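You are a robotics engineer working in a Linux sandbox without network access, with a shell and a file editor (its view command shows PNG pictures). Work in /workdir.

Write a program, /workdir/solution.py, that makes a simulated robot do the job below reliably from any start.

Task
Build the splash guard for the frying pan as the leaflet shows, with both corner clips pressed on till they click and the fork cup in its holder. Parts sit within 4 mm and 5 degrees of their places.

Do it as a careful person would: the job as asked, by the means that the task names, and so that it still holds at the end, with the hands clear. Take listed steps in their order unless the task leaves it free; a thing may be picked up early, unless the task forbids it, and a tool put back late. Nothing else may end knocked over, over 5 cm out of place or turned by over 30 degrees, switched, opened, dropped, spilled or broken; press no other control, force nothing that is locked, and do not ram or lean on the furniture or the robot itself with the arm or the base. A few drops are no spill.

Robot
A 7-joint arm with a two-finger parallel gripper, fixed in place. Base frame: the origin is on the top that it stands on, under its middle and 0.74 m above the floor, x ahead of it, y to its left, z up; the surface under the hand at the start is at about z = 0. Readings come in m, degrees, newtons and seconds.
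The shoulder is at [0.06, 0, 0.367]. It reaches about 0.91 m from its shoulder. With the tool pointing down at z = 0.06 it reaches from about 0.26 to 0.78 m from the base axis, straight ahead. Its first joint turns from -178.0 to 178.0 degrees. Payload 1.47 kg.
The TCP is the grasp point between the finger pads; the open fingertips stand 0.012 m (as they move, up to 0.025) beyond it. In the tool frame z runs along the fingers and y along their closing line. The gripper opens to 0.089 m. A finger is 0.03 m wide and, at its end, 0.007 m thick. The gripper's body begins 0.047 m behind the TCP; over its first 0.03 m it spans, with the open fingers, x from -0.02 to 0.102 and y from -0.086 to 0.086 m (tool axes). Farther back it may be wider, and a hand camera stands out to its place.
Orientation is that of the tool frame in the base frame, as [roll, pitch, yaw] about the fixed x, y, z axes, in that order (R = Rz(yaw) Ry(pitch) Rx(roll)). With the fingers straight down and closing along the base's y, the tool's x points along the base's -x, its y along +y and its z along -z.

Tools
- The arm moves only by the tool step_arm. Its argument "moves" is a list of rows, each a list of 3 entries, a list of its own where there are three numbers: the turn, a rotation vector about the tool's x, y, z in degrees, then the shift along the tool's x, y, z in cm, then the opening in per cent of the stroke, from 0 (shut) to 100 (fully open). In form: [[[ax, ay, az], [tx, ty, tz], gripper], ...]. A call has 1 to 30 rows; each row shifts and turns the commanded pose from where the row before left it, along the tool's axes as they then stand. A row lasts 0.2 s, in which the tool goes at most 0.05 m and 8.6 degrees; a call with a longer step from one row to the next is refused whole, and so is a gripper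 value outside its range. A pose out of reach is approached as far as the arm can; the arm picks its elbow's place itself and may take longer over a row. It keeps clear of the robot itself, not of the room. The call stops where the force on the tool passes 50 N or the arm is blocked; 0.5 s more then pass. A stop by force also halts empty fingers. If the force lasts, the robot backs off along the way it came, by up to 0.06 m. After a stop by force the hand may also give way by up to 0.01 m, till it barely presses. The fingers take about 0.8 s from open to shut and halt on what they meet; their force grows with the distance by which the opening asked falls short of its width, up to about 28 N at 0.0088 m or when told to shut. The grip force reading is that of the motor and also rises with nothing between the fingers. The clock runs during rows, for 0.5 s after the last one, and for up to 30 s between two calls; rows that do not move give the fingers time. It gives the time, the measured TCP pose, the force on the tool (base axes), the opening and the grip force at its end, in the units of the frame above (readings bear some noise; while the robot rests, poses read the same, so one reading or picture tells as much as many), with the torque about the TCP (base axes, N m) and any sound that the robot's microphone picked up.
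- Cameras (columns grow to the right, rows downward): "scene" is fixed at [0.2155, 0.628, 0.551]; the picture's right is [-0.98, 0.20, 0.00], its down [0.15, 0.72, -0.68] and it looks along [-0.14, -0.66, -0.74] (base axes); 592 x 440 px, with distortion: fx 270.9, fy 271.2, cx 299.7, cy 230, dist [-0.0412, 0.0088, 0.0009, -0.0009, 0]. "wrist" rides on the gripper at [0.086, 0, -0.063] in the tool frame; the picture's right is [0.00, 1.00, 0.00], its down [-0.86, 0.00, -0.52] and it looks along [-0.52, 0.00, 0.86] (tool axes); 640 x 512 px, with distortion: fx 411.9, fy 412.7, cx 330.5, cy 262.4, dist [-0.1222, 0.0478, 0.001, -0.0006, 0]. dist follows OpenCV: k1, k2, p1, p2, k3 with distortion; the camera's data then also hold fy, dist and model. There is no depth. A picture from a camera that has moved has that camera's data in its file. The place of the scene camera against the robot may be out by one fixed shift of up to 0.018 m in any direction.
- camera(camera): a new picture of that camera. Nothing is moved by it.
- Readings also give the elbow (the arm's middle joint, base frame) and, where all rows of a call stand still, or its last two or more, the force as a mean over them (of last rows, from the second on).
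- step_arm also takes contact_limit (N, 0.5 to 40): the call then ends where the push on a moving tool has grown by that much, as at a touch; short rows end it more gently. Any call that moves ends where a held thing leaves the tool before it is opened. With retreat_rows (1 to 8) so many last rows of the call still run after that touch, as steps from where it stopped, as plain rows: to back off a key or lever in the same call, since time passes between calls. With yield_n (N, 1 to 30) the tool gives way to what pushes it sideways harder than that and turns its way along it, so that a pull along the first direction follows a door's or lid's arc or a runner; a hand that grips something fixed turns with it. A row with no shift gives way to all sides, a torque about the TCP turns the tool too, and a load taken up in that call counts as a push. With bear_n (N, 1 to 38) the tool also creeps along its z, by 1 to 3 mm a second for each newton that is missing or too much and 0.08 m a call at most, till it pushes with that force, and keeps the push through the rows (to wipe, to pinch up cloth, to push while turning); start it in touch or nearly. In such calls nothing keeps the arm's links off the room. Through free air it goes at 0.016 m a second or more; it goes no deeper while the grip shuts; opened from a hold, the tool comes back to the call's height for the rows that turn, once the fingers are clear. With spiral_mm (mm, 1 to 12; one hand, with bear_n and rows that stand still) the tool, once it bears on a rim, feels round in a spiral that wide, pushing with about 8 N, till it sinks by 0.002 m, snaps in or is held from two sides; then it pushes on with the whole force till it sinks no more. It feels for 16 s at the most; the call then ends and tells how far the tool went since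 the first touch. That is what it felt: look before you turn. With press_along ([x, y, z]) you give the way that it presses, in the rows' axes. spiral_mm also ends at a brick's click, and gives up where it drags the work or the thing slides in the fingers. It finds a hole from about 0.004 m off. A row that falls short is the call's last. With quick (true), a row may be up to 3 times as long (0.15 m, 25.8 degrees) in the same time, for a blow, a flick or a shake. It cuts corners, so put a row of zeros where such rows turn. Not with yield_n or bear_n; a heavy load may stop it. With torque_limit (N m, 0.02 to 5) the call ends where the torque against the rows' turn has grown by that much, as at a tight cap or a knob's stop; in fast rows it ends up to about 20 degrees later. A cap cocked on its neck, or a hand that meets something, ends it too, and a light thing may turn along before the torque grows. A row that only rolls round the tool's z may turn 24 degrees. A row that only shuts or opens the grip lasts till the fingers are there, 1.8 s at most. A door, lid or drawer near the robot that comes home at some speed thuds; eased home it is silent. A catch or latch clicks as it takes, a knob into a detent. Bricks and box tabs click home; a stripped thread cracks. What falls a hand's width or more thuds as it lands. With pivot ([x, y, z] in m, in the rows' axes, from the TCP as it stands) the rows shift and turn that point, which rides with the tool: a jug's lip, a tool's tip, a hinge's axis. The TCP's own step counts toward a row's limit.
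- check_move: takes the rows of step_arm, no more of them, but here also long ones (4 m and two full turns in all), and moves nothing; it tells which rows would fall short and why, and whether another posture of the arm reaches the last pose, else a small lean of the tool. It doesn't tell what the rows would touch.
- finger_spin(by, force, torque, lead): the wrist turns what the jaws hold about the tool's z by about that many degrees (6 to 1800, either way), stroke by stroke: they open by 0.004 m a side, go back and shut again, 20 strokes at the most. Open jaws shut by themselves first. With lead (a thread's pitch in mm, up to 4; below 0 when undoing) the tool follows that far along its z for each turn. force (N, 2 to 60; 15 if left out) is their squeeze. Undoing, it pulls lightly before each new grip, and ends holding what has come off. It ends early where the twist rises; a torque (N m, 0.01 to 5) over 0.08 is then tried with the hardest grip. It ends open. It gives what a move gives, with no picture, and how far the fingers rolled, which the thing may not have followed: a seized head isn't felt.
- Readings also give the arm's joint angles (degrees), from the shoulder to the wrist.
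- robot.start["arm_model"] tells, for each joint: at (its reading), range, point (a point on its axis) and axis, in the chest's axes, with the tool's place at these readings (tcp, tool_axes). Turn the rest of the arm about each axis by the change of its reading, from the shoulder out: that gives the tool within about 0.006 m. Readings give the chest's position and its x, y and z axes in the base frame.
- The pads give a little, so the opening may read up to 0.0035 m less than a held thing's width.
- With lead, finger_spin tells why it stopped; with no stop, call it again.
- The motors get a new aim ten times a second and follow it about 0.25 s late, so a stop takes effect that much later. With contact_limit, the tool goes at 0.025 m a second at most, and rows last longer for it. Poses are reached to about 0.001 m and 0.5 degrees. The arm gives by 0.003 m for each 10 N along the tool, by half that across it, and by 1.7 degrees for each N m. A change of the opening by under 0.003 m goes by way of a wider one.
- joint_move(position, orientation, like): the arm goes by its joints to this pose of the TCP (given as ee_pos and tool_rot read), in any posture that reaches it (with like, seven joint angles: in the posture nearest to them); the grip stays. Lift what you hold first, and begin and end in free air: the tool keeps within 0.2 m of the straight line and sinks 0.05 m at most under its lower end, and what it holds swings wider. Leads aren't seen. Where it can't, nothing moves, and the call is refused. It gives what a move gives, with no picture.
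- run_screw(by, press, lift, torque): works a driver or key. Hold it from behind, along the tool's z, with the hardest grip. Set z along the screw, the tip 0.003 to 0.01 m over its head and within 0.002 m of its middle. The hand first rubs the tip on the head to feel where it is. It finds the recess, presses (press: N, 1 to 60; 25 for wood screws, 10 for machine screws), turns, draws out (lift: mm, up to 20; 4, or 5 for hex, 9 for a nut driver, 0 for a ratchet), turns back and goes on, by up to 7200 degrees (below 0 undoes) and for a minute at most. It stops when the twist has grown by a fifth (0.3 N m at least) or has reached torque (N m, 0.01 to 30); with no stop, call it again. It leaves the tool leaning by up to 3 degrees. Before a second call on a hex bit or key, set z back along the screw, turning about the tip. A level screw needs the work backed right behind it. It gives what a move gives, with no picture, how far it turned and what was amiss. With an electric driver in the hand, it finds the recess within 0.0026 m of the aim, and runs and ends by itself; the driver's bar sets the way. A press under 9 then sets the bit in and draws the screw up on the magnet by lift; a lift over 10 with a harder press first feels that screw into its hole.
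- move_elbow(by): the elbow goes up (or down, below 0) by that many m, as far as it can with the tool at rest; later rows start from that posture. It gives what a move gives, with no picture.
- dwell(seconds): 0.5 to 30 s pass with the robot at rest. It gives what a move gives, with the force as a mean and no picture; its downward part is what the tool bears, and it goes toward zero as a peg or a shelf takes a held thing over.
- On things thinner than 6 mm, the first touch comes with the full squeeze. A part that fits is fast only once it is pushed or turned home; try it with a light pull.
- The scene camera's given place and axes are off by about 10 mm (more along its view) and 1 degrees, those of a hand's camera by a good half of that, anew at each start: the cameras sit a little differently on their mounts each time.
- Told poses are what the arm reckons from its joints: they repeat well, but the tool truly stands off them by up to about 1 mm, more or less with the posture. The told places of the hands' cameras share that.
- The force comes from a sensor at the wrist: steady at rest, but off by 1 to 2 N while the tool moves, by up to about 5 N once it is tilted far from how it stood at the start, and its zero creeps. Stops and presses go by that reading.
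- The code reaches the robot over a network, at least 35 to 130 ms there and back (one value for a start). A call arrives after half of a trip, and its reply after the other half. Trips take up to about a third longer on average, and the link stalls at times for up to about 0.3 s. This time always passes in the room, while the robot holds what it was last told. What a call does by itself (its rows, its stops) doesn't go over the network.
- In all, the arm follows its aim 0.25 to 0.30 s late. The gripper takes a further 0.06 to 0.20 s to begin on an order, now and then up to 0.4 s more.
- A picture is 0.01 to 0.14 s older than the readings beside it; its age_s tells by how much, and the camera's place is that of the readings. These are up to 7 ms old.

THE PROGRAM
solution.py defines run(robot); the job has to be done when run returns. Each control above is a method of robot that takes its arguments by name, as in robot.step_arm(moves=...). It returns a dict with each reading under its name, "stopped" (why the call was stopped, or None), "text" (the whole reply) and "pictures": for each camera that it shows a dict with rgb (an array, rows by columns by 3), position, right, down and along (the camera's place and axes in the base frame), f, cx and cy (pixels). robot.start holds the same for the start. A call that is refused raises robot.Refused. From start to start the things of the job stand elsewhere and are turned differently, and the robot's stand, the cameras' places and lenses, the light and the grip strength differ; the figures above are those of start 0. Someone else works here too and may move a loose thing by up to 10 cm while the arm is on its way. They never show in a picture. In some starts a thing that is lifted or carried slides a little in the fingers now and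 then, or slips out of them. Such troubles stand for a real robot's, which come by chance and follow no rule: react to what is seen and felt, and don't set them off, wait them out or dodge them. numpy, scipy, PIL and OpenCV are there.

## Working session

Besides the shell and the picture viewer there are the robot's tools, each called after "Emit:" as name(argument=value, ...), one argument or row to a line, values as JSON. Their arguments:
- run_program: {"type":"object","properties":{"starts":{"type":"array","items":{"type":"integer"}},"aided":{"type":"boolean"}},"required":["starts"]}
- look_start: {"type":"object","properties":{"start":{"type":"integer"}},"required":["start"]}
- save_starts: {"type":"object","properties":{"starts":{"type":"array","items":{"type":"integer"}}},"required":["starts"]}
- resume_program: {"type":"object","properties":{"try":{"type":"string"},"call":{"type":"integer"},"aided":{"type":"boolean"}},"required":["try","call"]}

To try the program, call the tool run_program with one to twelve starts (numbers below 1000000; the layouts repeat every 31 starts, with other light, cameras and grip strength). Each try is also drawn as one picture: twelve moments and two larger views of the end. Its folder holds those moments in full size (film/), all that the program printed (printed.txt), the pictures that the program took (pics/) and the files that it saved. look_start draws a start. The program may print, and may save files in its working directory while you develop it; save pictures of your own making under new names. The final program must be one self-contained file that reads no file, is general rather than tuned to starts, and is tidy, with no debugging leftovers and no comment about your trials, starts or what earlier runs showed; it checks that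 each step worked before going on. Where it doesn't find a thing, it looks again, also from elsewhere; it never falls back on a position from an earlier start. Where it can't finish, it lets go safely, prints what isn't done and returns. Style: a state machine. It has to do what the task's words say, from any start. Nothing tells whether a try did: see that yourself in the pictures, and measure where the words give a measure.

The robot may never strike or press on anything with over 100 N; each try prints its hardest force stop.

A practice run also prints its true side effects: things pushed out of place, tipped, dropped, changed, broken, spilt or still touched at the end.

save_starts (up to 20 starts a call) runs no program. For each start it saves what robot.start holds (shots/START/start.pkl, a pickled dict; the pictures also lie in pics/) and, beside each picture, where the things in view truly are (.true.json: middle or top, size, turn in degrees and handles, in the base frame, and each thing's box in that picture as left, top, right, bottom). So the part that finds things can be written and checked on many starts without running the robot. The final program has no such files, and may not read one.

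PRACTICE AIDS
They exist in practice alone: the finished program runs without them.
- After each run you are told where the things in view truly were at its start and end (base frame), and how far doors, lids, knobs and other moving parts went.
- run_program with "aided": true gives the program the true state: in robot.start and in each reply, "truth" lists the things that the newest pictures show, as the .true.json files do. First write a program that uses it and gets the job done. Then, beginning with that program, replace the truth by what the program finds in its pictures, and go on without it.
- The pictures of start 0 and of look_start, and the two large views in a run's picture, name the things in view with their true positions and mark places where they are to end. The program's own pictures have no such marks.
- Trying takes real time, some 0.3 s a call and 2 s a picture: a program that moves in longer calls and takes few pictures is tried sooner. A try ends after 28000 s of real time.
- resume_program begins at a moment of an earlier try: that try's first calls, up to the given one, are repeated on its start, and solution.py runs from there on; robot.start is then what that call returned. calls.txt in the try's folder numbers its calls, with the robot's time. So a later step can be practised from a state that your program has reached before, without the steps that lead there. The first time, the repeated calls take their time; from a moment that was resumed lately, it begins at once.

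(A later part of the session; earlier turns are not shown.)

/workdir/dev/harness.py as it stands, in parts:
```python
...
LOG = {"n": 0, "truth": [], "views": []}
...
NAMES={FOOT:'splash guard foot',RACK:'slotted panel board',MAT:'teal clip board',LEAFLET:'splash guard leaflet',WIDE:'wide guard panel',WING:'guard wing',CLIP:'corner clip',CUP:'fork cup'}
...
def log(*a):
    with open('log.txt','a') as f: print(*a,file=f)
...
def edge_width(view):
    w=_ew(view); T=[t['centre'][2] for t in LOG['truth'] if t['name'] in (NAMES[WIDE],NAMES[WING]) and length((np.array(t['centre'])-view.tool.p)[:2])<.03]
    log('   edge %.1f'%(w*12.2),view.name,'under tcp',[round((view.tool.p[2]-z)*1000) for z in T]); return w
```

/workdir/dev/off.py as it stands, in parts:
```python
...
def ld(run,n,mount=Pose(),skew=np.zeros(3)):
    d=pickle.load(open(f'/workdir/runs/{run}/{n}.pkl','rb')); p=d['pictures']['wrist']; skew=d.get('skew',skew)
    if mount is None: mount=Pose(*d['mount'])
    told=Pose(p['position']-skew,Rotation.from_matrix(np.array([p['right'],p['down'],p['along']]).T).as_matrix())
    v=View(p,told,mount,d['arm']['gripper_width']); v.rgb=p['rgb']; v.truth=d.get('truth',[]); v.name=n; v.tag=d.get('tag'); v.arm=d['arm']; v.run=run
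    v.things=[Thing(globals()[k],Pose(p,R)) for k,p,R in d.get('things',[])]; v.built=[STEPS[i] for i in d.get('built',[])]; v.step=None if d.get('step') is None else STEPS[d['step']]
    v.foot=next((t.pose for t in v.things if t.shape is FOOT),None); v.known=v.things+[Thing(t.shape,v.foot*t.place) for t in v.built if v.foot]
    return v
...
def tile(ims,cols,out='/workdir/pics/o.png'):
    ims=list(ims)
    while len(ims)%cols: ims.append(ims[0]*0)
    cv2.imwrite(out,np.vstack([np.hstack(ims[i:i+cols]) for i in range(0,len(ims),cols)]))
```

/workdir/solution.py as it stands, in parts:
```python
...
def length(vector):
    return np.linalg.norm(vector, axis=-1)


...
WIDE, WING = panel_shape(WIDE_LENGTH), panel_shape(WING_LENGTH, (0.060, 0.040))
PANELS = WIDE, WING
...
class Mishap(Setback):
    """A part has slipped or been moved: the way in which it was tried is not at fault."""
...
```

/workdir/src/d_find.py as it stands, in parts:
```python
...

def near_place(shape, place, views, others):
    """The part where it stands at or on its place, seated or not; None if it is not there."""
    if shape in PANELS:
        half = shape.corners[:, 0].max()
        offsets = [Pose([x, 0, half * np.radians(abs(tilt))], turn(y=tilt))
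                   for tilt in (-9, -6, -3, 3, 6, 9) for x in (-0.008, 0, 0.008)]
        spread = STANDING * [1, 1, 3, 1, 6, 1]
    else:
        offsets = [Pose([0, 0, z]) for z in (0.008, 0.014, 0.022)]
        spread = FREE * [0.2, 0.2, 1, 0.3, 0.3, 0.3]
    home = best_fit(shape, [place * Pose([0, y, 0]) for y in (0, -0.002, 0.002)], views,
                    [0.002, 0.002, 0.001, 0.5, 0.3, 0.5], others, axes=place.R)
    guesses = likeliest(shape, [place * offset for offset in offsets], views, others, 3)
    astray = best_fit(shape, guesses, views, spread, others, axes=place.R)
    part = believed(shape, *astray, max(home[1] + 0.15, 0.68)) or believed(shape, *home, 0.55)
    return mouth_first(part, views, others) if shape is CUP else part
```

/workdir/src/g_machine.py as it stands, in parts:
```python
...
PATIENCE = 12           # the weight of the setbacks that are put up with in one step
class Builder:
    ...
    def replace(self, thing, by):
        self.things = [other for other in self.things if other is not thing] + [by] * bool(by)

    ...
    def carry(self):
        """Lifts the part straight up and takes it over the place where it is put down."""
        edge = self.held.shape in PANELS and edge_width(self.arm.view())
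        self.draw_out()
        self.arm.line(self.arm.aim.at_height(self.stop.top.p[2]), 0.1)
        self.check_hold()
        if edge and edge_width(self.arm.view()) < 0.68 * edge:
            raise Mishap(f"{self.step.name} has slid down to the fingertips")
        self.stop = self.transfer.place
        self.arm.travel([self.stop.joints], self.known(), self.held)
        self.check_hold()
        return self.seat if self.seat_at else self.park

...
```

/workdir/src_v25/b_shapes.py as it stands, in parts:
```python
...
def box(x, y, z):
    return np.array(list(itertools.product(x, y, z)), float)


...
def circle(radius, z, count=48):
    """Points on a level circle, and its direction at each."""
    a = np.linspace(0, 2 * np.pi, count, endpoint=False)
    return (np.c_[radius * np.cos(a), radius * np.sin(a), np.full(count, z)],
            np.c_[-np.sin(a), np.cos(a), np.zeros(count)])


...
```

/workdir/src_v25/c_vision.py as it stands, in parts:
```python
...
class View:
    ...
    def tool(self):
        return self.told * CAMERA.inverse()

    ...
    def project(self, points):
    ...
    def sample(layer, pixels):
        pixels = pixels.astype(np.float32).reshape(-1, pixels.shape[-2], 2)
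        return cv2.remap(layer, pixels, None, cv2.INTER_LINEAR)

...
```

```bash
cd /workdir && cat dev/harness.py dev/off.py dev/t18.py 2>/dev/null; ls dev; ls runs | tail -20; cat runs/027_start262/log.txt | head -60
```

```text
# ---- development harness
import pickle, time, traceback
np.set_printoptions(legacy='1.25',precision=3, suppress=True, linewidth=200)
LOG = {"n": 0, "truth": [], "views": []}
_view = Arm.view
def view_logged(self):
    robot = self.robot
    class Spy:
        def __getattr__(s, k): return getattr(robot, k)
        def camera(s, **k):
            r = robot.camera(**k); LOG["reply"] = r; return r
    self.robot = Spy()
    try: v = _view(self)
    finally: self.robot = robot
    r = LOG["reply"]; LOG["truth"] = r.get("truth", []); v.name = "v%02d" % LOG["n"]; LOG["n"] += 1
    pic = dict(r["pictures"]["wrist"])
    pickle.dump({"pictures": {"wrist": pic}, "truth": LOG["truth"], "skew": self.skew, "mount": (self.mount.p, self.mount.R), "tag": LOG.get("state"), "things": [(KEYS[t.shape], t.pose.p, t.pose.R) for t in LOG["b"].things], "built": [STEPS.index(t) for t in LOG["b"].built], "step": STEPS.index(LOG["b"].step) if LOG["b"].step else None,
                 "arm": {k: x for k, x in self.reading.items() if k not in ("pictures", "truth")}}, open(v.name + ".pkl", "wb"))
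    return v
Arm.view = view_logged

NAMES={FOOT:'splash guard foot',RACK:'slotted panel board',MAT:'teal clip board',LEAFLET:'splash guard leaflet',WIDE:'wide guard panel',WING:'guard wing',CLIP:'corner clip',CUP:'fork cup'}
KEYS={FOOT:'FOOT',RACK:'RACK',MAT:'MAT',LEAFLET:'LEAFLET',WIDE:'WIDE',WING:'WING',CLIP:'CLIP',CUP:'CUP'}
def log(*a):
    with open('log.txt','a') as f: print(*a,file=f)
def terr(shape,pose):
    T=[t for t in LOG['truth'] if t['name']==NAMES[shape]]
    if not T or pose is None: return ''
    c=pose([.0925,.0277,.033]) if shape is FOOT else pose.p
    t=min(T,key=lambda t:length(np.array(t['centre'])-c)); e=(np.array(t['centre'])-c)*1000
    return 'true-est[%.1f %.1f %.1f] tilt %.0f/%d'%(*e,pose.tilt,t['tilt'])
def traced(name):
    f=getattr(Builder,name)
    def g(self):
        LOG['state']=name; LOG['b']=self; r=self.arm.reading
        log('%6.1f %-8s v%02d'%(r['clock'],name,LOG['n']),self.step.name if self.step else '')
        try: out=f(self)
        except Exception as e:
            log('   !!',type(e).__name__,e,self.arm.reading['ee_pos'],self.arm.width); 
            if not isinstance(e,(Setback,self.refused)): log(traceback.format_exc())
            raise
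        if name=='survey': log('   mount',self.arm.mount.p*1000,turn_of(self.arm.mount.R),'skew',self.arm.skew*1000,[NAMES[t.shape].split()[-2 if t.shape in(RACK,MAT) else -1] for t in self.things])
        if name=='plan' and self.transfer:
            t=self.transfer; ln=lambda st:round(angle_between(st.top.R[:,2],-UP))
            log('   from',t.pick.pose.p,'tilt',round(t.pick.pose.tilt),'to',t.place.pose.p,'lean',ln(t.pick),ln(t.place),'cost',round(t.cost),'' if self.seat_at else 'PARK')
        if name=='grip': log('   width',self.arm.width,'held',(self.held.pose.p-self.transfer.grip.inverse().p)*1000)
        return out
    g.__name__=name; setattr(Builder,name,g)
for _n in 'survey search examine plan approach grip carry park seat check press inspect recover give_up'.split(): traced(_n)
_lower=Builder.lower
def lower(self,goal,force):
    gap=_lower(self,goal,force); r=self.arm.reading
    log('   lower gap %.1f'%(gap*1000),'xy',(self.arm.tool.p-goal.p)[:2]*1000,'F',r['ft_force'],r.get('heard',''),(r['stopped'] or 'no stop')[:45]); return gap
Builder.lower=lower
_ff=Builder.follow_foot
def follow_foot(self,views,held=()):
    old=self.foot; _ff(self,views,held)
    log('   foot',(self.foot.p-old.p)[:2]*1000,round(self.foot.yaw-old.yaw,2),terr(FOOT,self.foot),*['| held %s %s %s'%(((self.held.pose.p-self.transfer.grip.inverse().p)*1000).round(1),turn_of(self.held.pose.R@self.transfer.grip.R).round(1),terr(*h)) for h in held])
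Builder.follow_foot=follow_foot
_ap=Builder.at_place
def at_place(self,step,views):
    part,ok=_ap(self,step,views)
    if part:
        off=(self.foot*step.place).inverse()*part.pose
        log('   at_place',step.name,ok,off.p*1000,turn_of(off.R).round(1),'%.2f'%support(step.shape,part.pose,views,self.known(but=step)),terr(*part))
    else: log('   at_place',step.name,'none')
    return part,ok
Builder.at_place=at_place
_gone=gone
def gone(thing,view,others):
    g=_gone(thing,view,others)
    if g: log('   GONE',view.name,NAMES[thing.shape],thing.pose.p,terr(*thing))
    return g
for _s,_f in list(FINDERS.items()):
    def _g(views,known,_f=_f,_s=_s):
        t=_f(views,known)
        if LOG['state']!='survey' or not t: log('   find',NAMES[_s],None if not t else (NAMES[t.shape],t.pose.p,round(t.pose.tilt),round(support(*t,views,known),2),terr(*t)))
        return t
    FINDERS[_s]=_g
_fo=from_over
def from_over(thing,view,others):
    t=_fo(thing,view,others)
    log('   over',view.name,*((((t.pose.p-thing.pose.p)*1000).round(1),'%.2f'%support(*t,[view],others),terr(*t)) if t else ('NONE',terr(*thing)))); return t
_fc=face_on
def face_on(thing,view,others):
    t=_fc(thing,view,others)
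    log('   face',view.name,*((((t.pose.p-thing.pose.p)*1000).round(1),'%.2f'%support(*t,[view],others),terr(*t)) if t else ('NONE',terr(*thing)))); return t
_ew=edge_width
def edge_width(view):
    w=_ew(view); T=[t['centre'][2] for t in LOG['truth'] if t['name'] in (NAMES[WIDE],NAMES[WING]) and length((np.array(t['centre'])-view.tool.p)[:2])<.03]
    log('   edge %.1f'%(w*12.2),view.name,'under tcp',[round((view.tool.p[2]-z)*1000) for z in T]); return w
import pickle,glob,os,time,sys
for f in sorted(glob.glob('/workdir/src/[a-y]_*.py')): exec(compile(open(f).read(),f,'exec'))
np.set_printoptions(precision=2,suppress=True,linewidth=200)
def ld(run,n,mount=Pose(),skew=np.zeros(3)):
    d=pickle.load(open(f'/workdir/runs/{run}/{n}.pkl','rb')); p=d['pictures']['wrist']; skew=d.get('skew',skew)
    if mount is None: mount=Pose(*d['mount'])
    told=Pose(p['position']-skew,Rotation.from_matrix(np.array([p['right'],p['down'],p['along']]).T).as_matrix())
    v=View(p,told,mount,d['arm']['gripper_width']); v.rgb=p['rgb']; v.truth=d.get('truth',[]); v.name=n; v.tag=d.get('tag'); v.arm=d['arm']; v.run=run
    v.things=[Thing(globals()[k],Pose(p,R)) for k,p,R in d.get('things',[])]; v.built=[STEPS[i] for i in d.get('built',[])]; v.step=None if d.get('step') is None else STEPS[d['step']]
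    v.foot=next((t.pose for t in v.things if t.shape is FOOT),None); v.known=v.things+[Thing(t.shape,v.foot*t.place) for t in v.built if v.foot]
    return v
def tr(views,name):
    out={}
    for v in views:
        for t in v.truth:
            if t['name']==name: out[tuple(t['centre'])]=t
    return list(out.values())
def overlay(v,items,scale=1.5,gamma=.7,others=()):
    im=cv2.resize((255*(v.rgb[:,:,::-1]/255.)**gamma).astype(np.uint8),None,fx=scale,fy=scale,interpolation=cv2.INTER_CUBIC)
    for shape,pose in items:
        if pose is None: continue
        P,px,n=v.outline(shape,pose,others)
        if len(P)==0: continue
        ok=v.nearest_edges(px,n,1.5)[1]
        for q,o in zip(np.round((px+.5)*scale-.5).astype(int),ok): cv2.circle(im,(int(q[0]),int(q[1])),1,(0,255,0) if o else (255,0,255),-1)
    cv2.putText(im,v.name,(5,25),0,.8,(0,255,255),2)
    return im
def tile(ims,cols,out='/workdir/pics/o.png'):
    ims=list(ims)
    while len(ims)%cols: ims.append(ims[0]*0)
    cv2.imwrite(out,np.vstack([np.hstack(ims[i:i+cols]) for i in range(0,len(ims),cols)]))
exec(open('/workdir/dev/off.py').read())
rows=pickle.load(open('/workdir/dev/pstat.pkl','rb'))
rows=[r for r in rows if int(r[0][:3])>=14]
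def edge_width(view,xs,z=-0.02):
    grid=box(xs,np.linspace(-0.006,0.006,61),(z,)).reshape(-1,61,3)
    shades=np.exp(view.sample(view.grey,view.project(view.tool(grid))))
    dark=np.minimum(shades[:,:8].mean(1),shades[:,-8:].mean(1))
    dark=np.percentile(shades,20,axis=1)
    return np.median((shades>((dark+shades.max(1))/2)[:,None]).sum(1))*0.0002
R=[]
for r in rows:
    v=ld(r[0],r[1],None)
    if not R: print(v.project(v.tool([[x,0,-.02] for x in (.04,.03,.02,.01,0)])))
    R.append((-r[6][2],*[edge_width(v,np.linspace(a,b,9))*1000 for a,b in ((.036,.028),(.032,.02),(.03,.012),(.022,.01))],r[0],r[1]))
for k in range(1,5):
    print(k,'slid',sorted((round(x[k],1),round(x[0])) for x in R if x[0]>15),'\n   normal lowest',sorted((round(x[k],1),round(x[0])) for x in R if x[0]<=15)[:8],'median',np.median([x[k] for x in R]))
base.py
drops.py
e1.py
e2.py
e3.py
e4.py
e5.py
e6.py
e7.py
ed.py
ff.pkl
fitfoot.py
geo.py
harness.py
kin0.py
lg.py
m1.py
mont.py
off.py
ortho.py
pstat.pkl
pstat.py
sc.py
sc2.py
slides.py
t1.py
t10.py
t11.py
t12.py
t13.py
t14.py
t15.py
t16.py
t17.py
t18.py
t2.py
t3.py
t4.py
t5.py
t6.py
t7.py
t8.py
t9.py
tmp.py
wall.pkl
wall.py
wall2.py
wall3.py
025_start246
025_start5
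026_start248
026_start249
026_start250
026_start251
026_start252
026_start253
026_start254
026_start255
026_start256
026_start257
026_start258
026_start259
027_start260
027_start261
027_start262
027_start263
027_start264
027_start265
   0.0 survey   v00 
   mount [  6.915   3.102 -13.149] [0.223 0.218 0.189] skew [-0.889  0.211 -0.15 ] ['foot', 'leaflet', 'panel', 'clip', 'wing', 'panel', 'wing', 'cup', 'clip', 'clip']
  35.0 examine  v08 the wide panel
   face v08 [-0.6  0.4 -0. ] 0.86 true-est[-0.1 0.0 -1.0] tilt 2/2
  52.2 plan     v09 the wide panel
   from [ 0.329 -0.139  0.084] tilt 2 to [0.408 0.231 0.091] lean 2 0 cost 16 
  52.2 approach v09 the wide panel
   over v09 [-0.   0.1 -0. ] 0.97 true-est[-0.1 -0.0 -1.0] tilt 2/2
  61.9 grip     v10 the wide panel
   width 0.0029 held [-0.041  0.    -0.125]
  69.5 carry    v10 the wide panel
   edge 2.4 v10 under tcp [56]
   SLIDE test 0.035
   edge 0.8 v11 under tcp [92]
   !! Mishap the wide panel has slid down to the fingertips [0.3283, -0.1357, 0.3495] 0.0029
  78.2 recover  v12 the wide panel
   lower gap 35.2 xy [-0.197 -0.027] F [0.0, 0.1, 0.9]  stopped in row 9: the force on the tool chang
  97.9 search   v12 the wide panel
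   foot [-0.01  -0.097] -0.08 true-est[-1.0 0.3 0.0] tilt 0/0
   at_place the wide panel none
   find wide guard panel ('wide guard panel', array([ 0.33 , -0.142,  0.084]), 0, 0.88, 'true-est[-1.7 1.1 -0.8] tilt 0/0')
 117.2 examine  v16 the wide panel
   face v16 [-0.4  0.3  0. ] 0.92 true-est[-1.3 0.9 -0.8] tilt 0/0
 121.1 plan     v17 the wide panel
   from [ 0.329 -0.142  0.084] tilt 0 to [0.407 0.231 0.091] lean 0 0 cost 7 
 121.1 approach v17 the wide panel
   over v17 [-0.   0.8 -0. ] 0.96 true-est[-1.3 0.0 -0.8] tilt 0/0
 130.7 grip     v18 the wide panel
   width 0.0029 held [ 0.449  0.    -0.427]
 138.4 carry    v18 the wide panel
   edge 2.6 v18 under tcp [56]
   edge 1.0 v19 under tcp [55]
   !! Mishap the wide panel has slid down to the fingertips [0.3287, -0.1409, 0.3504] 0.0029
 143.8 recover  v20 the wide panel
   lower gap -0.1 xy [ 0.019 -0.075] F [-0.6, 0.4, 1.4]  stopped in row 11: the force on the tool chan
 164.5 search   v20 the wide panel
   foot [ 0.1   -0.185] -0.06 true-est[-1.1 0.4 0.0] tilt 0/0
   at_place the wide panel none
   find wide guard panel ('wide guard panel', array([ 0.33 , -0.141,  0.084]), 0, 0.89, 'true-est[-1.1 1.5 -0.9] tilt 0/0')
 183.6 examine  v24 the wide panel
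   face v24 [-0.8  0.1  0. ] 0.89 true-est[-0.4 1.4 -0.9] tilt 0/0
 187.4 plan     v25 the wide panel
   from [ 0.329 -0.141  0.084] tilt 0 to [0.408 0.231 0.091] lean 0 0 cost 7 
 187.4 approach v25 the wide panel
   over v25 [-0.   0.6  0. ] 0.93 true-est[-0.3 0.8 -0.9] tilt 0/0
 197.0 grip     v26 the wide panel
   width 0.0029 held [0.73  0.    0.213]
 204.8 carry    v26 the wide panel
   edge 2.6 v26 under tcp [56]
   edge 1.0 v27 under tcp [56]
   !! Mishap the wide panel has slid down to the fingertips [0.3288, -0.1402, 0.3503] 0.0029
 210.0 recover  v28 the wide panel
   lower gap -0.0 xy [ 0.054 -0.341] F [-0.6, 0.1, 1.2]  stopped in row 11: the force on the tool chan
 231.3 search   v28 the wide panel
   foot [-0.285  0.185] 0.01 true-est[-0.9 0.2 0.0] tilt 0/0
   at_place the wide panel none
   find wide guard panel ('wide guard panel', array([ 0.33 , -0.141,  0.084]), 0, 0.91, 'true-est[-1.4 1.2 -0.6] tilt 0/0')
 250.4 examine  v32 the wide panel
   face v32 [-0.2 -0.3  0.1] 0.94 true-est[-1.1 1.5 -0.6] tilt 0/0
 254.3 plan     v33 the wide panel
```

```bash
cd /workdir && cat > dev/tmp.py <<'E'
exec(open('/workdir/dev/off.py').read())
ims=[]
for run,names in (('027_start262',['v10','v11','v18','v19']),('027_start265',None)):
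    if names is None:
        import re
        names=re.findall(r'edge \S+ (v\d+)',open(f'/workdir/runs/{run}/log.txt').read())[:4]
    for n in names:
        v=ld(run,n,None)
        px=v.project(v.tool(box((0.024,0.034),(-0.006,0.006),(-0.02,))))
        im=(255*(v.rgb[:,:,::-1]/255.)**.7).astype(np.uint8).copy()
        for q in px: cv2.circle(im,(int(q[0]),int(q[1])),1,(0,255,0),-1)
        im=cv2.resize(im[150:512,200:460],None,fx=1.5,fy=1.5)
        cv2.putText(im,run[-3:]+n,(5,25),0,.8,(0,255,255),2)
        ims.append(im)
tile(ims,4)
E
python3 dev/tmp.py; grep -v "^   \(face\|over\|foot\|from\)" runs/027_start260/log.txt | head -70
```

```text
   0.0 survey   v00 
   mount [-1.054  1.23  -9.258] [-0.339  0.003  0.566] skew [-0.3  1.2  0.2] ['foot', 'leaflet', 'panel', 'clip', 'panel', 'wing', 'wing', 'cup', 'clip', 'clip']
  35.1 examine  v08 the wide panel
  52.8 plan     v09 the wide panel
  52.8 approach v09 the wide panel
  62.7 grip     v10 the wide panel
   width 0.0029 held [ 0.499 -0.    -0.165]
  70.2 carry    v10 the wide panel
   edge 2.6 v10 under tcp [54]
   SLIDE test 0.033
   edge 1.2 v11 under tcp [87]
   !! Mishap the wide panel has slid down to the fingertips [0.3253, -0.0824, 0.3503] 0.0029
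  78.8 recover  v12 the wide panel
   lower gap 32.4 xy [-0.291  0.023] F [-0.2, 0.5, 0.3]  stopped in row 9: the force on the tool chang
  98.3 search   v12 the wide panel
   at_place the wide panel none
   find wide guard panel ('wide guard panel', array([ 0.325, -0.087,  0.083]), 0, 0.88, 'true-est[-0.1 0.4 -0.4] tilt 0/0')
 117.5 examine  v16 the wide panel
 121.6 plan     v17 the wide panel
 121.6 approach v17 the wide panel
 131.4 grip     v18 the wide panel
   width 0.0029 held [-0.28   0.    -0.633]
 138.8 carry    v18 the wide panel
   edge 2.4 v18 under tcp [55]
   edge 2.4 v19 under tcp [55]
 146.2 seat     v20 the wide panel
   lower gap 162.0 xy [ 0.012 -0.452] F [-0.3, -0.3, -0.4] thud stopped in row 3: the held thing left the too
   !! Mishap the wide panel has slipped out of the fingers [0.2154, 0.2378, 0.3076] 0.0
 150.8 recover  v21 the wide panel
 153.4 search   v21 the wide panel
   at_place the wide panel True [ 0.498 -0.086 -0.142] [ 0.2 -0.  -0. ] 0.96 true-est[0.3 0.4 0.1] tilt 0/0
 162.8 examine  v23 the wing by the holder
 166.6 plan     v24 the wing by the holder
 166.6 approach v24 the wing by the holder
 176.5 grip     v25 the wing by the holder
   width 0.0029 held [0.447 0.    0.089]
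 183.9 carry    v25 the wing by the holder
   edge 2.8 v25 under tcp [55]
   SLIDE test 0.039
   !! Mishap the wing by the holder has slipped out of the fingers [0.3234, 0.029, 0.2852] 0.0
 190.7 recover  v26 the wing by the holder
 193.5 search   v26 the wing by the holder
   at_place the wing by the holder none
   find guard wing ('guard wing', array([0.324, 0.026, 0.084]), 3, 0.9, 'true-est[-0.4 0.7 -0.5] tilt 3/3')
 211.6 examine  v30 the wing by the holder
 215.9 plan     v31 the wing by the holder
 215.9 approach v31 the wing by the holder
 225.9 grip     v32 the wing by the holder
   width 0.0029 held [0.737 0.    0.198]
 233.4 carry    v32 the wing by the holder
   edge 2.8 v32 under tcp [56]
   edge 2.4 v33 under tcp [55]
 241.0 seat     v34 the wing by the holder
   lower gap 0.5 xy [0.381 0.364] F [0.2, -0.3, 0.4]  stopped in row 4: the force on the tool chang
 257.6 check    v35 the wing by the holder
   at_place the wing by the holder True [-0.373  0.52  -0.334] [ 0.2 -0.  -0.1] 0.80 true-est[0.6 -0.3 0.3] tilt 0/0
 261.1 examine  v36 the other wing
 264.6 plan     v37 the other wing
 264.6 approach v37 the other wing
 273.4 grip     v38 the other wing
   width 0.0029 held [ 1.002 -0.     0.022]
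 281.1 carry    v38 the other wing
   edge 2.6 v38 under tcp [55]
   SLIDE test 0.031
   edge 1.0 v39 under tcp [86]
   !! Mishap the other wing has slid down to the fingertips [0.3236, -0.0279, 0.3498] 0.0029
 290.1 recover  v40 the other wing
   lower gap 30.5 xy [ 0.226 -0.298] F [0.1, -0.1, 0.4]  stopped in row 9: the force on the tool chang
 309.7 search   v40 the other wing
   at_place the other wing none
```

View /workdir/pics/o.png

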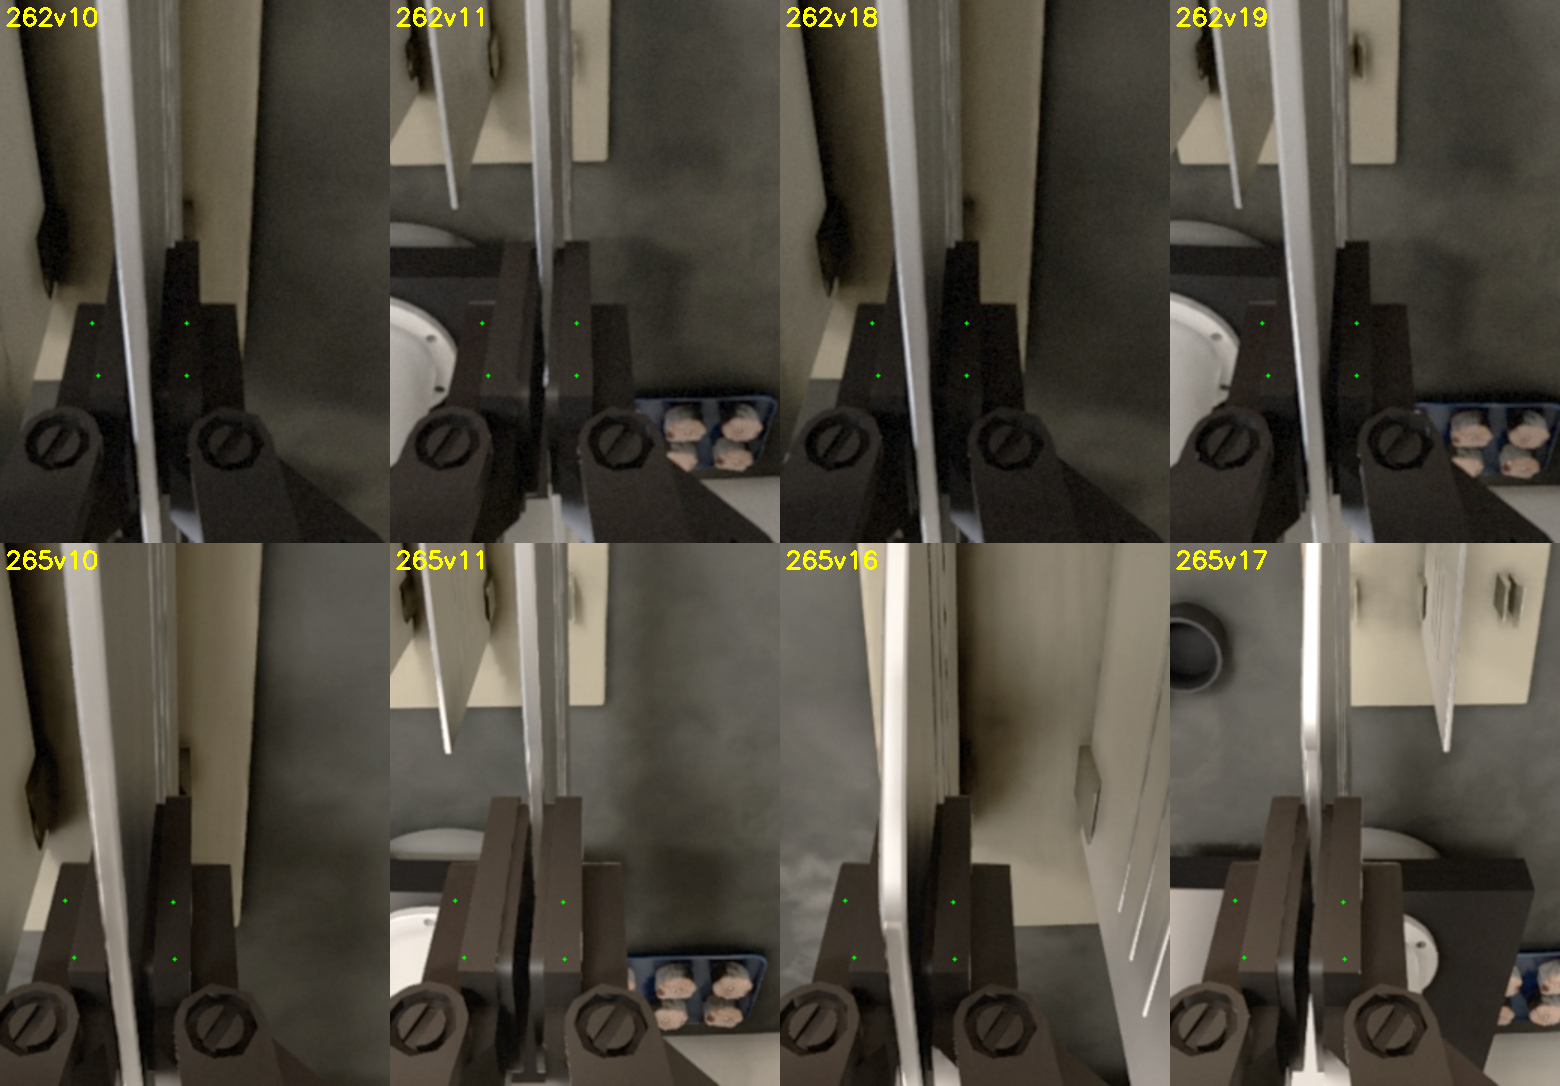

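```bash
cd /workdir && cat > dev/t19.py <<'E'
exec(open('/workdir/dev/off.py').read())
import re
def patch(v,xs,ys=0.006):
    grid = box(np.linspace(*xs, 15), np.linspace(-ys, ys, 61), (-0.02,))
    return v.sample(v.grey, v.project(v.tool(grid.reshape(15, 61, 3))))
for run in sorted(glob.glob('/workdir/runs/027_*')):
    run=os.path.basename(run)
    L=open(f'/workdir/runs/{run}/log.txt').read().split('\n')
    E=[(i,*m.groups()) for i,l in enumerate(L) for m in [re.match(r'   edge (\S+) (v\d+) under tcp \[(\d+)',l)] if m]
    for a,b in zip(E,E[1:]):
        if int(b[2][1:])==int(a[2][1:])+1 and b[0]-a[0]<=2:
            va,vb=ld(run,a[2],None),ld(run,b[2],None)
            out=[]
            for xs in ((.024,.034),(.01,.03),(.0,.03)):
                A,B=patch(va,xs),patch(vb,xs)
                out+= [np.corrcoef(A.ravel(),B.ravel())[0,1],np.corrcoef(np.exp(A).ravel(),np.exp(B).ravel())[0,1]]
            print(run,a[2],'slide',int(b[3])-int(a[3]),np.array(out))
E
python3 dev/t19.py
```

```text
027_start260 v10 slide 33 [0.39 0.48 0.68 0.67 0.72 0.69]
027_start260 v18 slide 0 [0.97 0.94 0.97 0.96 0.97 0.96]
027_start260 v32 slide -1 [0.99 0.98 0.99 0.98 0.98 0.98]
027_start260 v38 slide 31 [0.36 0.41 0.76 0.73 0.81 0.79]
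027_start260 v46 slide 0 [0.98 0.97 0.97 0.96 0.97 0.96]
027_start261 v10 slide 32 [0.67 0.7  0.8  0.83 0.84 0.87]
027_start261 v25 slide -1 [0.99 0.98 0.99 0.99 0.98 0.99]
027_start261 v31 slide 36 [0.64 0.64 0.81 0.83 0.85 0.87]
027_start261 v39 slide -1 [0.99 0.98 0.97 0.98 0.97 0.98]
027_start261 v45 slide 38 [0.67 0.67 0.82 0.84 0.85 0.88]
027_start261 v53 slide 0 [0.98 0.97 0.97 0.97 0.95 0.97]
027_start262 v10 slide 36 [-0.44 -0.33 -0.23 -0.2  -0.13 -0.13]
027_start262 v18 slide -1 [0.98 0.99 0.99 1.   0.99 0.99]
027_start262 v26 slide 0 [0.99 0.99 0.99 1.   0.99 0.99]
027_start262 v34 slide 0 [0.98 0.99 0.99 1.   0.99 0.99]
027_start262 v42 slide 0 [0.98 0.99 0.99 0.99 0.99 0.99]
027_start262 v50 slide 1 [0.98 0.99 0.99 0.99 0.99 0.99]
027_start262 v58 slide 0 [0.98 0.99 0.99 1.   0.99 0.99]
027_start262 v66 slide 0 [0.98 0.99 0.99 0.99 0.99 0.99]
027_start262 v74 slide 0 [0.98 0.99 0.99 0.99 0.99 0.99]
027_start262 v82 slide 1 [0.98 0.99 0.99 0.99 0.98 0.99]
027_start262 v90 slide 0 [0.98 0.99 0.99 0.99 0.98 0.99]
027_start262 v98 slide 0 [0.98 0.98 0.99 0.98 0.98 0.98]
027_start263 v10 slide 36 [-0.02  0.01  0.38  0.27  0.49  0.4 ]
027_start263 v18 slide 0 [0.98 0.96 0.97 0.97 0.97 0.97]
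027_start263 v24 slide 39 [0.04 0.04 0.65 0.55 0.73 0.65]
027_start263 v32 slide 0 [0.98 0.97 0.97 0.96 0.96 0.97]
027_start263 v38 slide 39 [0.08 0.18 0.61 0.55 0.7  0.62]
027_start263 v46 slide 0 [0.97 0.95 0.96 0.94 0.93 0.93]
027_start264 v10 slide 33 [0.58 0.63 0.78 0.81 0.98 0.87]
027_start264 v18 slide 0 [0.96 0.93 0.96 0.95 0.99 0.96]
027_start264 v24 slide 33 [0.61 0.6  0.8  0.78 0.98 0.84]
027_start264 v32 slide 0 [0.98 0.98 0.98 0.99 1.   0.99]
027_start264 v38 slide 30 [0.54 0.57 0.76 0.75 0.97 0.83]
027_start264 v46 slide 0 [0.99 0.98 0.99 0.99 1.   1.  ]
027_start265 v10 slide 40 [ 0.06  0.   -0.04 -0.07 -0.1  -0.12]
027_start265 v16 slide 37 [ 0.31  0.16  0.03 -0.04  0.05  0.02]
027_start265 v22 slide 37 [ 0.15  0.07 -0.08 -0.1  -0.09 -0.06]
```

```bash
cd /workdir && cat > dev/tmp.py <<'E'
exec(open('/workdir/dev/ed.py').read())
import re
p='/workdir/src/d_find.py'; s=open(p).read()
a=s.index('def edge_width'); b=s.index('def near_place')
s=s[:a]+'''def slid_between(views):
    """Whether a held panel's top edge, in front of the fingers, differs in two pictures."""
    grid = box(np.linspace(0.024, 0.034, 15), np.linspace(-0.006, 0.006, 61), (-0.02,))
    shades = [view.sample(view.grey, view.project(view.tool(grid))) for view in views]
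    return np.corrcoef(shades)[0, 1] < 0.8


'''+s[b:]
open(p,'w').write(s)
p='/workdir/src/g_machine.py'; s=open(p).read()
s=s.replace('''        """Lifts the part straight up and takes it over the place where it is put down."""
        edge = self.held.shape in PANELS and edge_width(self.arm.view())
''','''        """Lifts the part straight up and takes it over the place where it is put down.
        A panel that slides as it is lifted goes back for a new grip, the first few times."""
        wary = self.held.shape in PANELS and self.setbacks[self.step] < PATIENCE / 3
        before = self.arm.view() if wary else None
''')
s=s.replace('''        if edge and edge_width(self.arm.view()) < 0.68 * edge:
            raise Mishap(f"{self.step.name} has slid down to the fingertips")
''','''        if wary and slid_between([before, self.arm.view()]):
            raise Mishap(f"{self.step.name} has slid in the fingers")
''')
open(p,'w').write(s)
p='/workdir/dev/harness.py'; s=open(p).read()
s=s[:s.index('_ew=edge_width')]+'''_sb=slid_between
def slid_between(views):
    view=views[1]; T=[t['centre'][2] for t in LOG['truth'] if t['name'] in (NAMES[WIDE],NAMES[WING]) and length((np.array(t['centre'])-view.tool.p)[:2])<.03]
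    grid = box(np.linspace(0.024, 0.034, 15), np.linspace(-0.006, 0.006, 61), (-0.02,))
    c=np.corrcoef([v.sample(v.grey, v.project(v.tool(grid))) for v in views])[0,1]
    log('   edge %.2f'%c,view.name,'under tcp',[round((view.tool.p[2]-z)*1000) for z in T]); return _sb(views)
'''
open(p,'w').write(s)
E
python3 dev/tmp.py && ./mk.sh && diff -r src src_v25; tail -5 solution.py
```

```text
1769 solution.py
diff -r src/d_find.py src_v25/d_find.py
237,243d236
< def slid_between(views):
<     """Whether a held panel's top edge, in front of the fingers, differs in two pictures."""
<     grid = box(np.linspace(0.024, 0.034, 15), np.linspace(-0.006, 0.006, 61), (-0.02,))
<     shades = [view.sample(view.grey, view.project(view.tool(grid))) for view in views]
<     return np.corrcoef(shades)[0, 1] < 0.8
< 
< 
diff -r src/g_machine.py src_v25/g_machine.py
311,314c311
<         """Lifts the part straight up and takes it over the place where it is put down.
<         A panel that slides as it is lifted goes back for a new grip, the first few times."""
<         wary = self.held.shape in PANELS and self.setbacks[self.step] < PATIENCE / 3
<         before = self.arm.view() if wary else None
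---
>         """Lifts the part straight up and takes it over the place where it is put down."""
318,319d314
<         if wary and slid_between([before, self.arm.view()]):
<             raise Mishap(f"{self.step.name} has slid in the fingers")
def slid_between(views):
    view=views[1]; T=[t['centre'][2] for t in LOG['truth'] if t['name'] in (NAMES[WIDE],NAMES[WING]) and length((np.array(t['centre'])-view.tool.p)[:2])<.03]
    grid = box(np.linspace(0.024, 0.034, 15), np.linspace(-0.006, 0.006, 61), (-0.02,))
    c=np.corrcoef([v.sample(v.grey, v.project(v.tool(grid))) for v in views])[0,1]
    log('   edge %.2f'%c,view.name,'under tcp',[round((view.tool.p[2]-z)*1000) for z in T]); return _sb(views)
```

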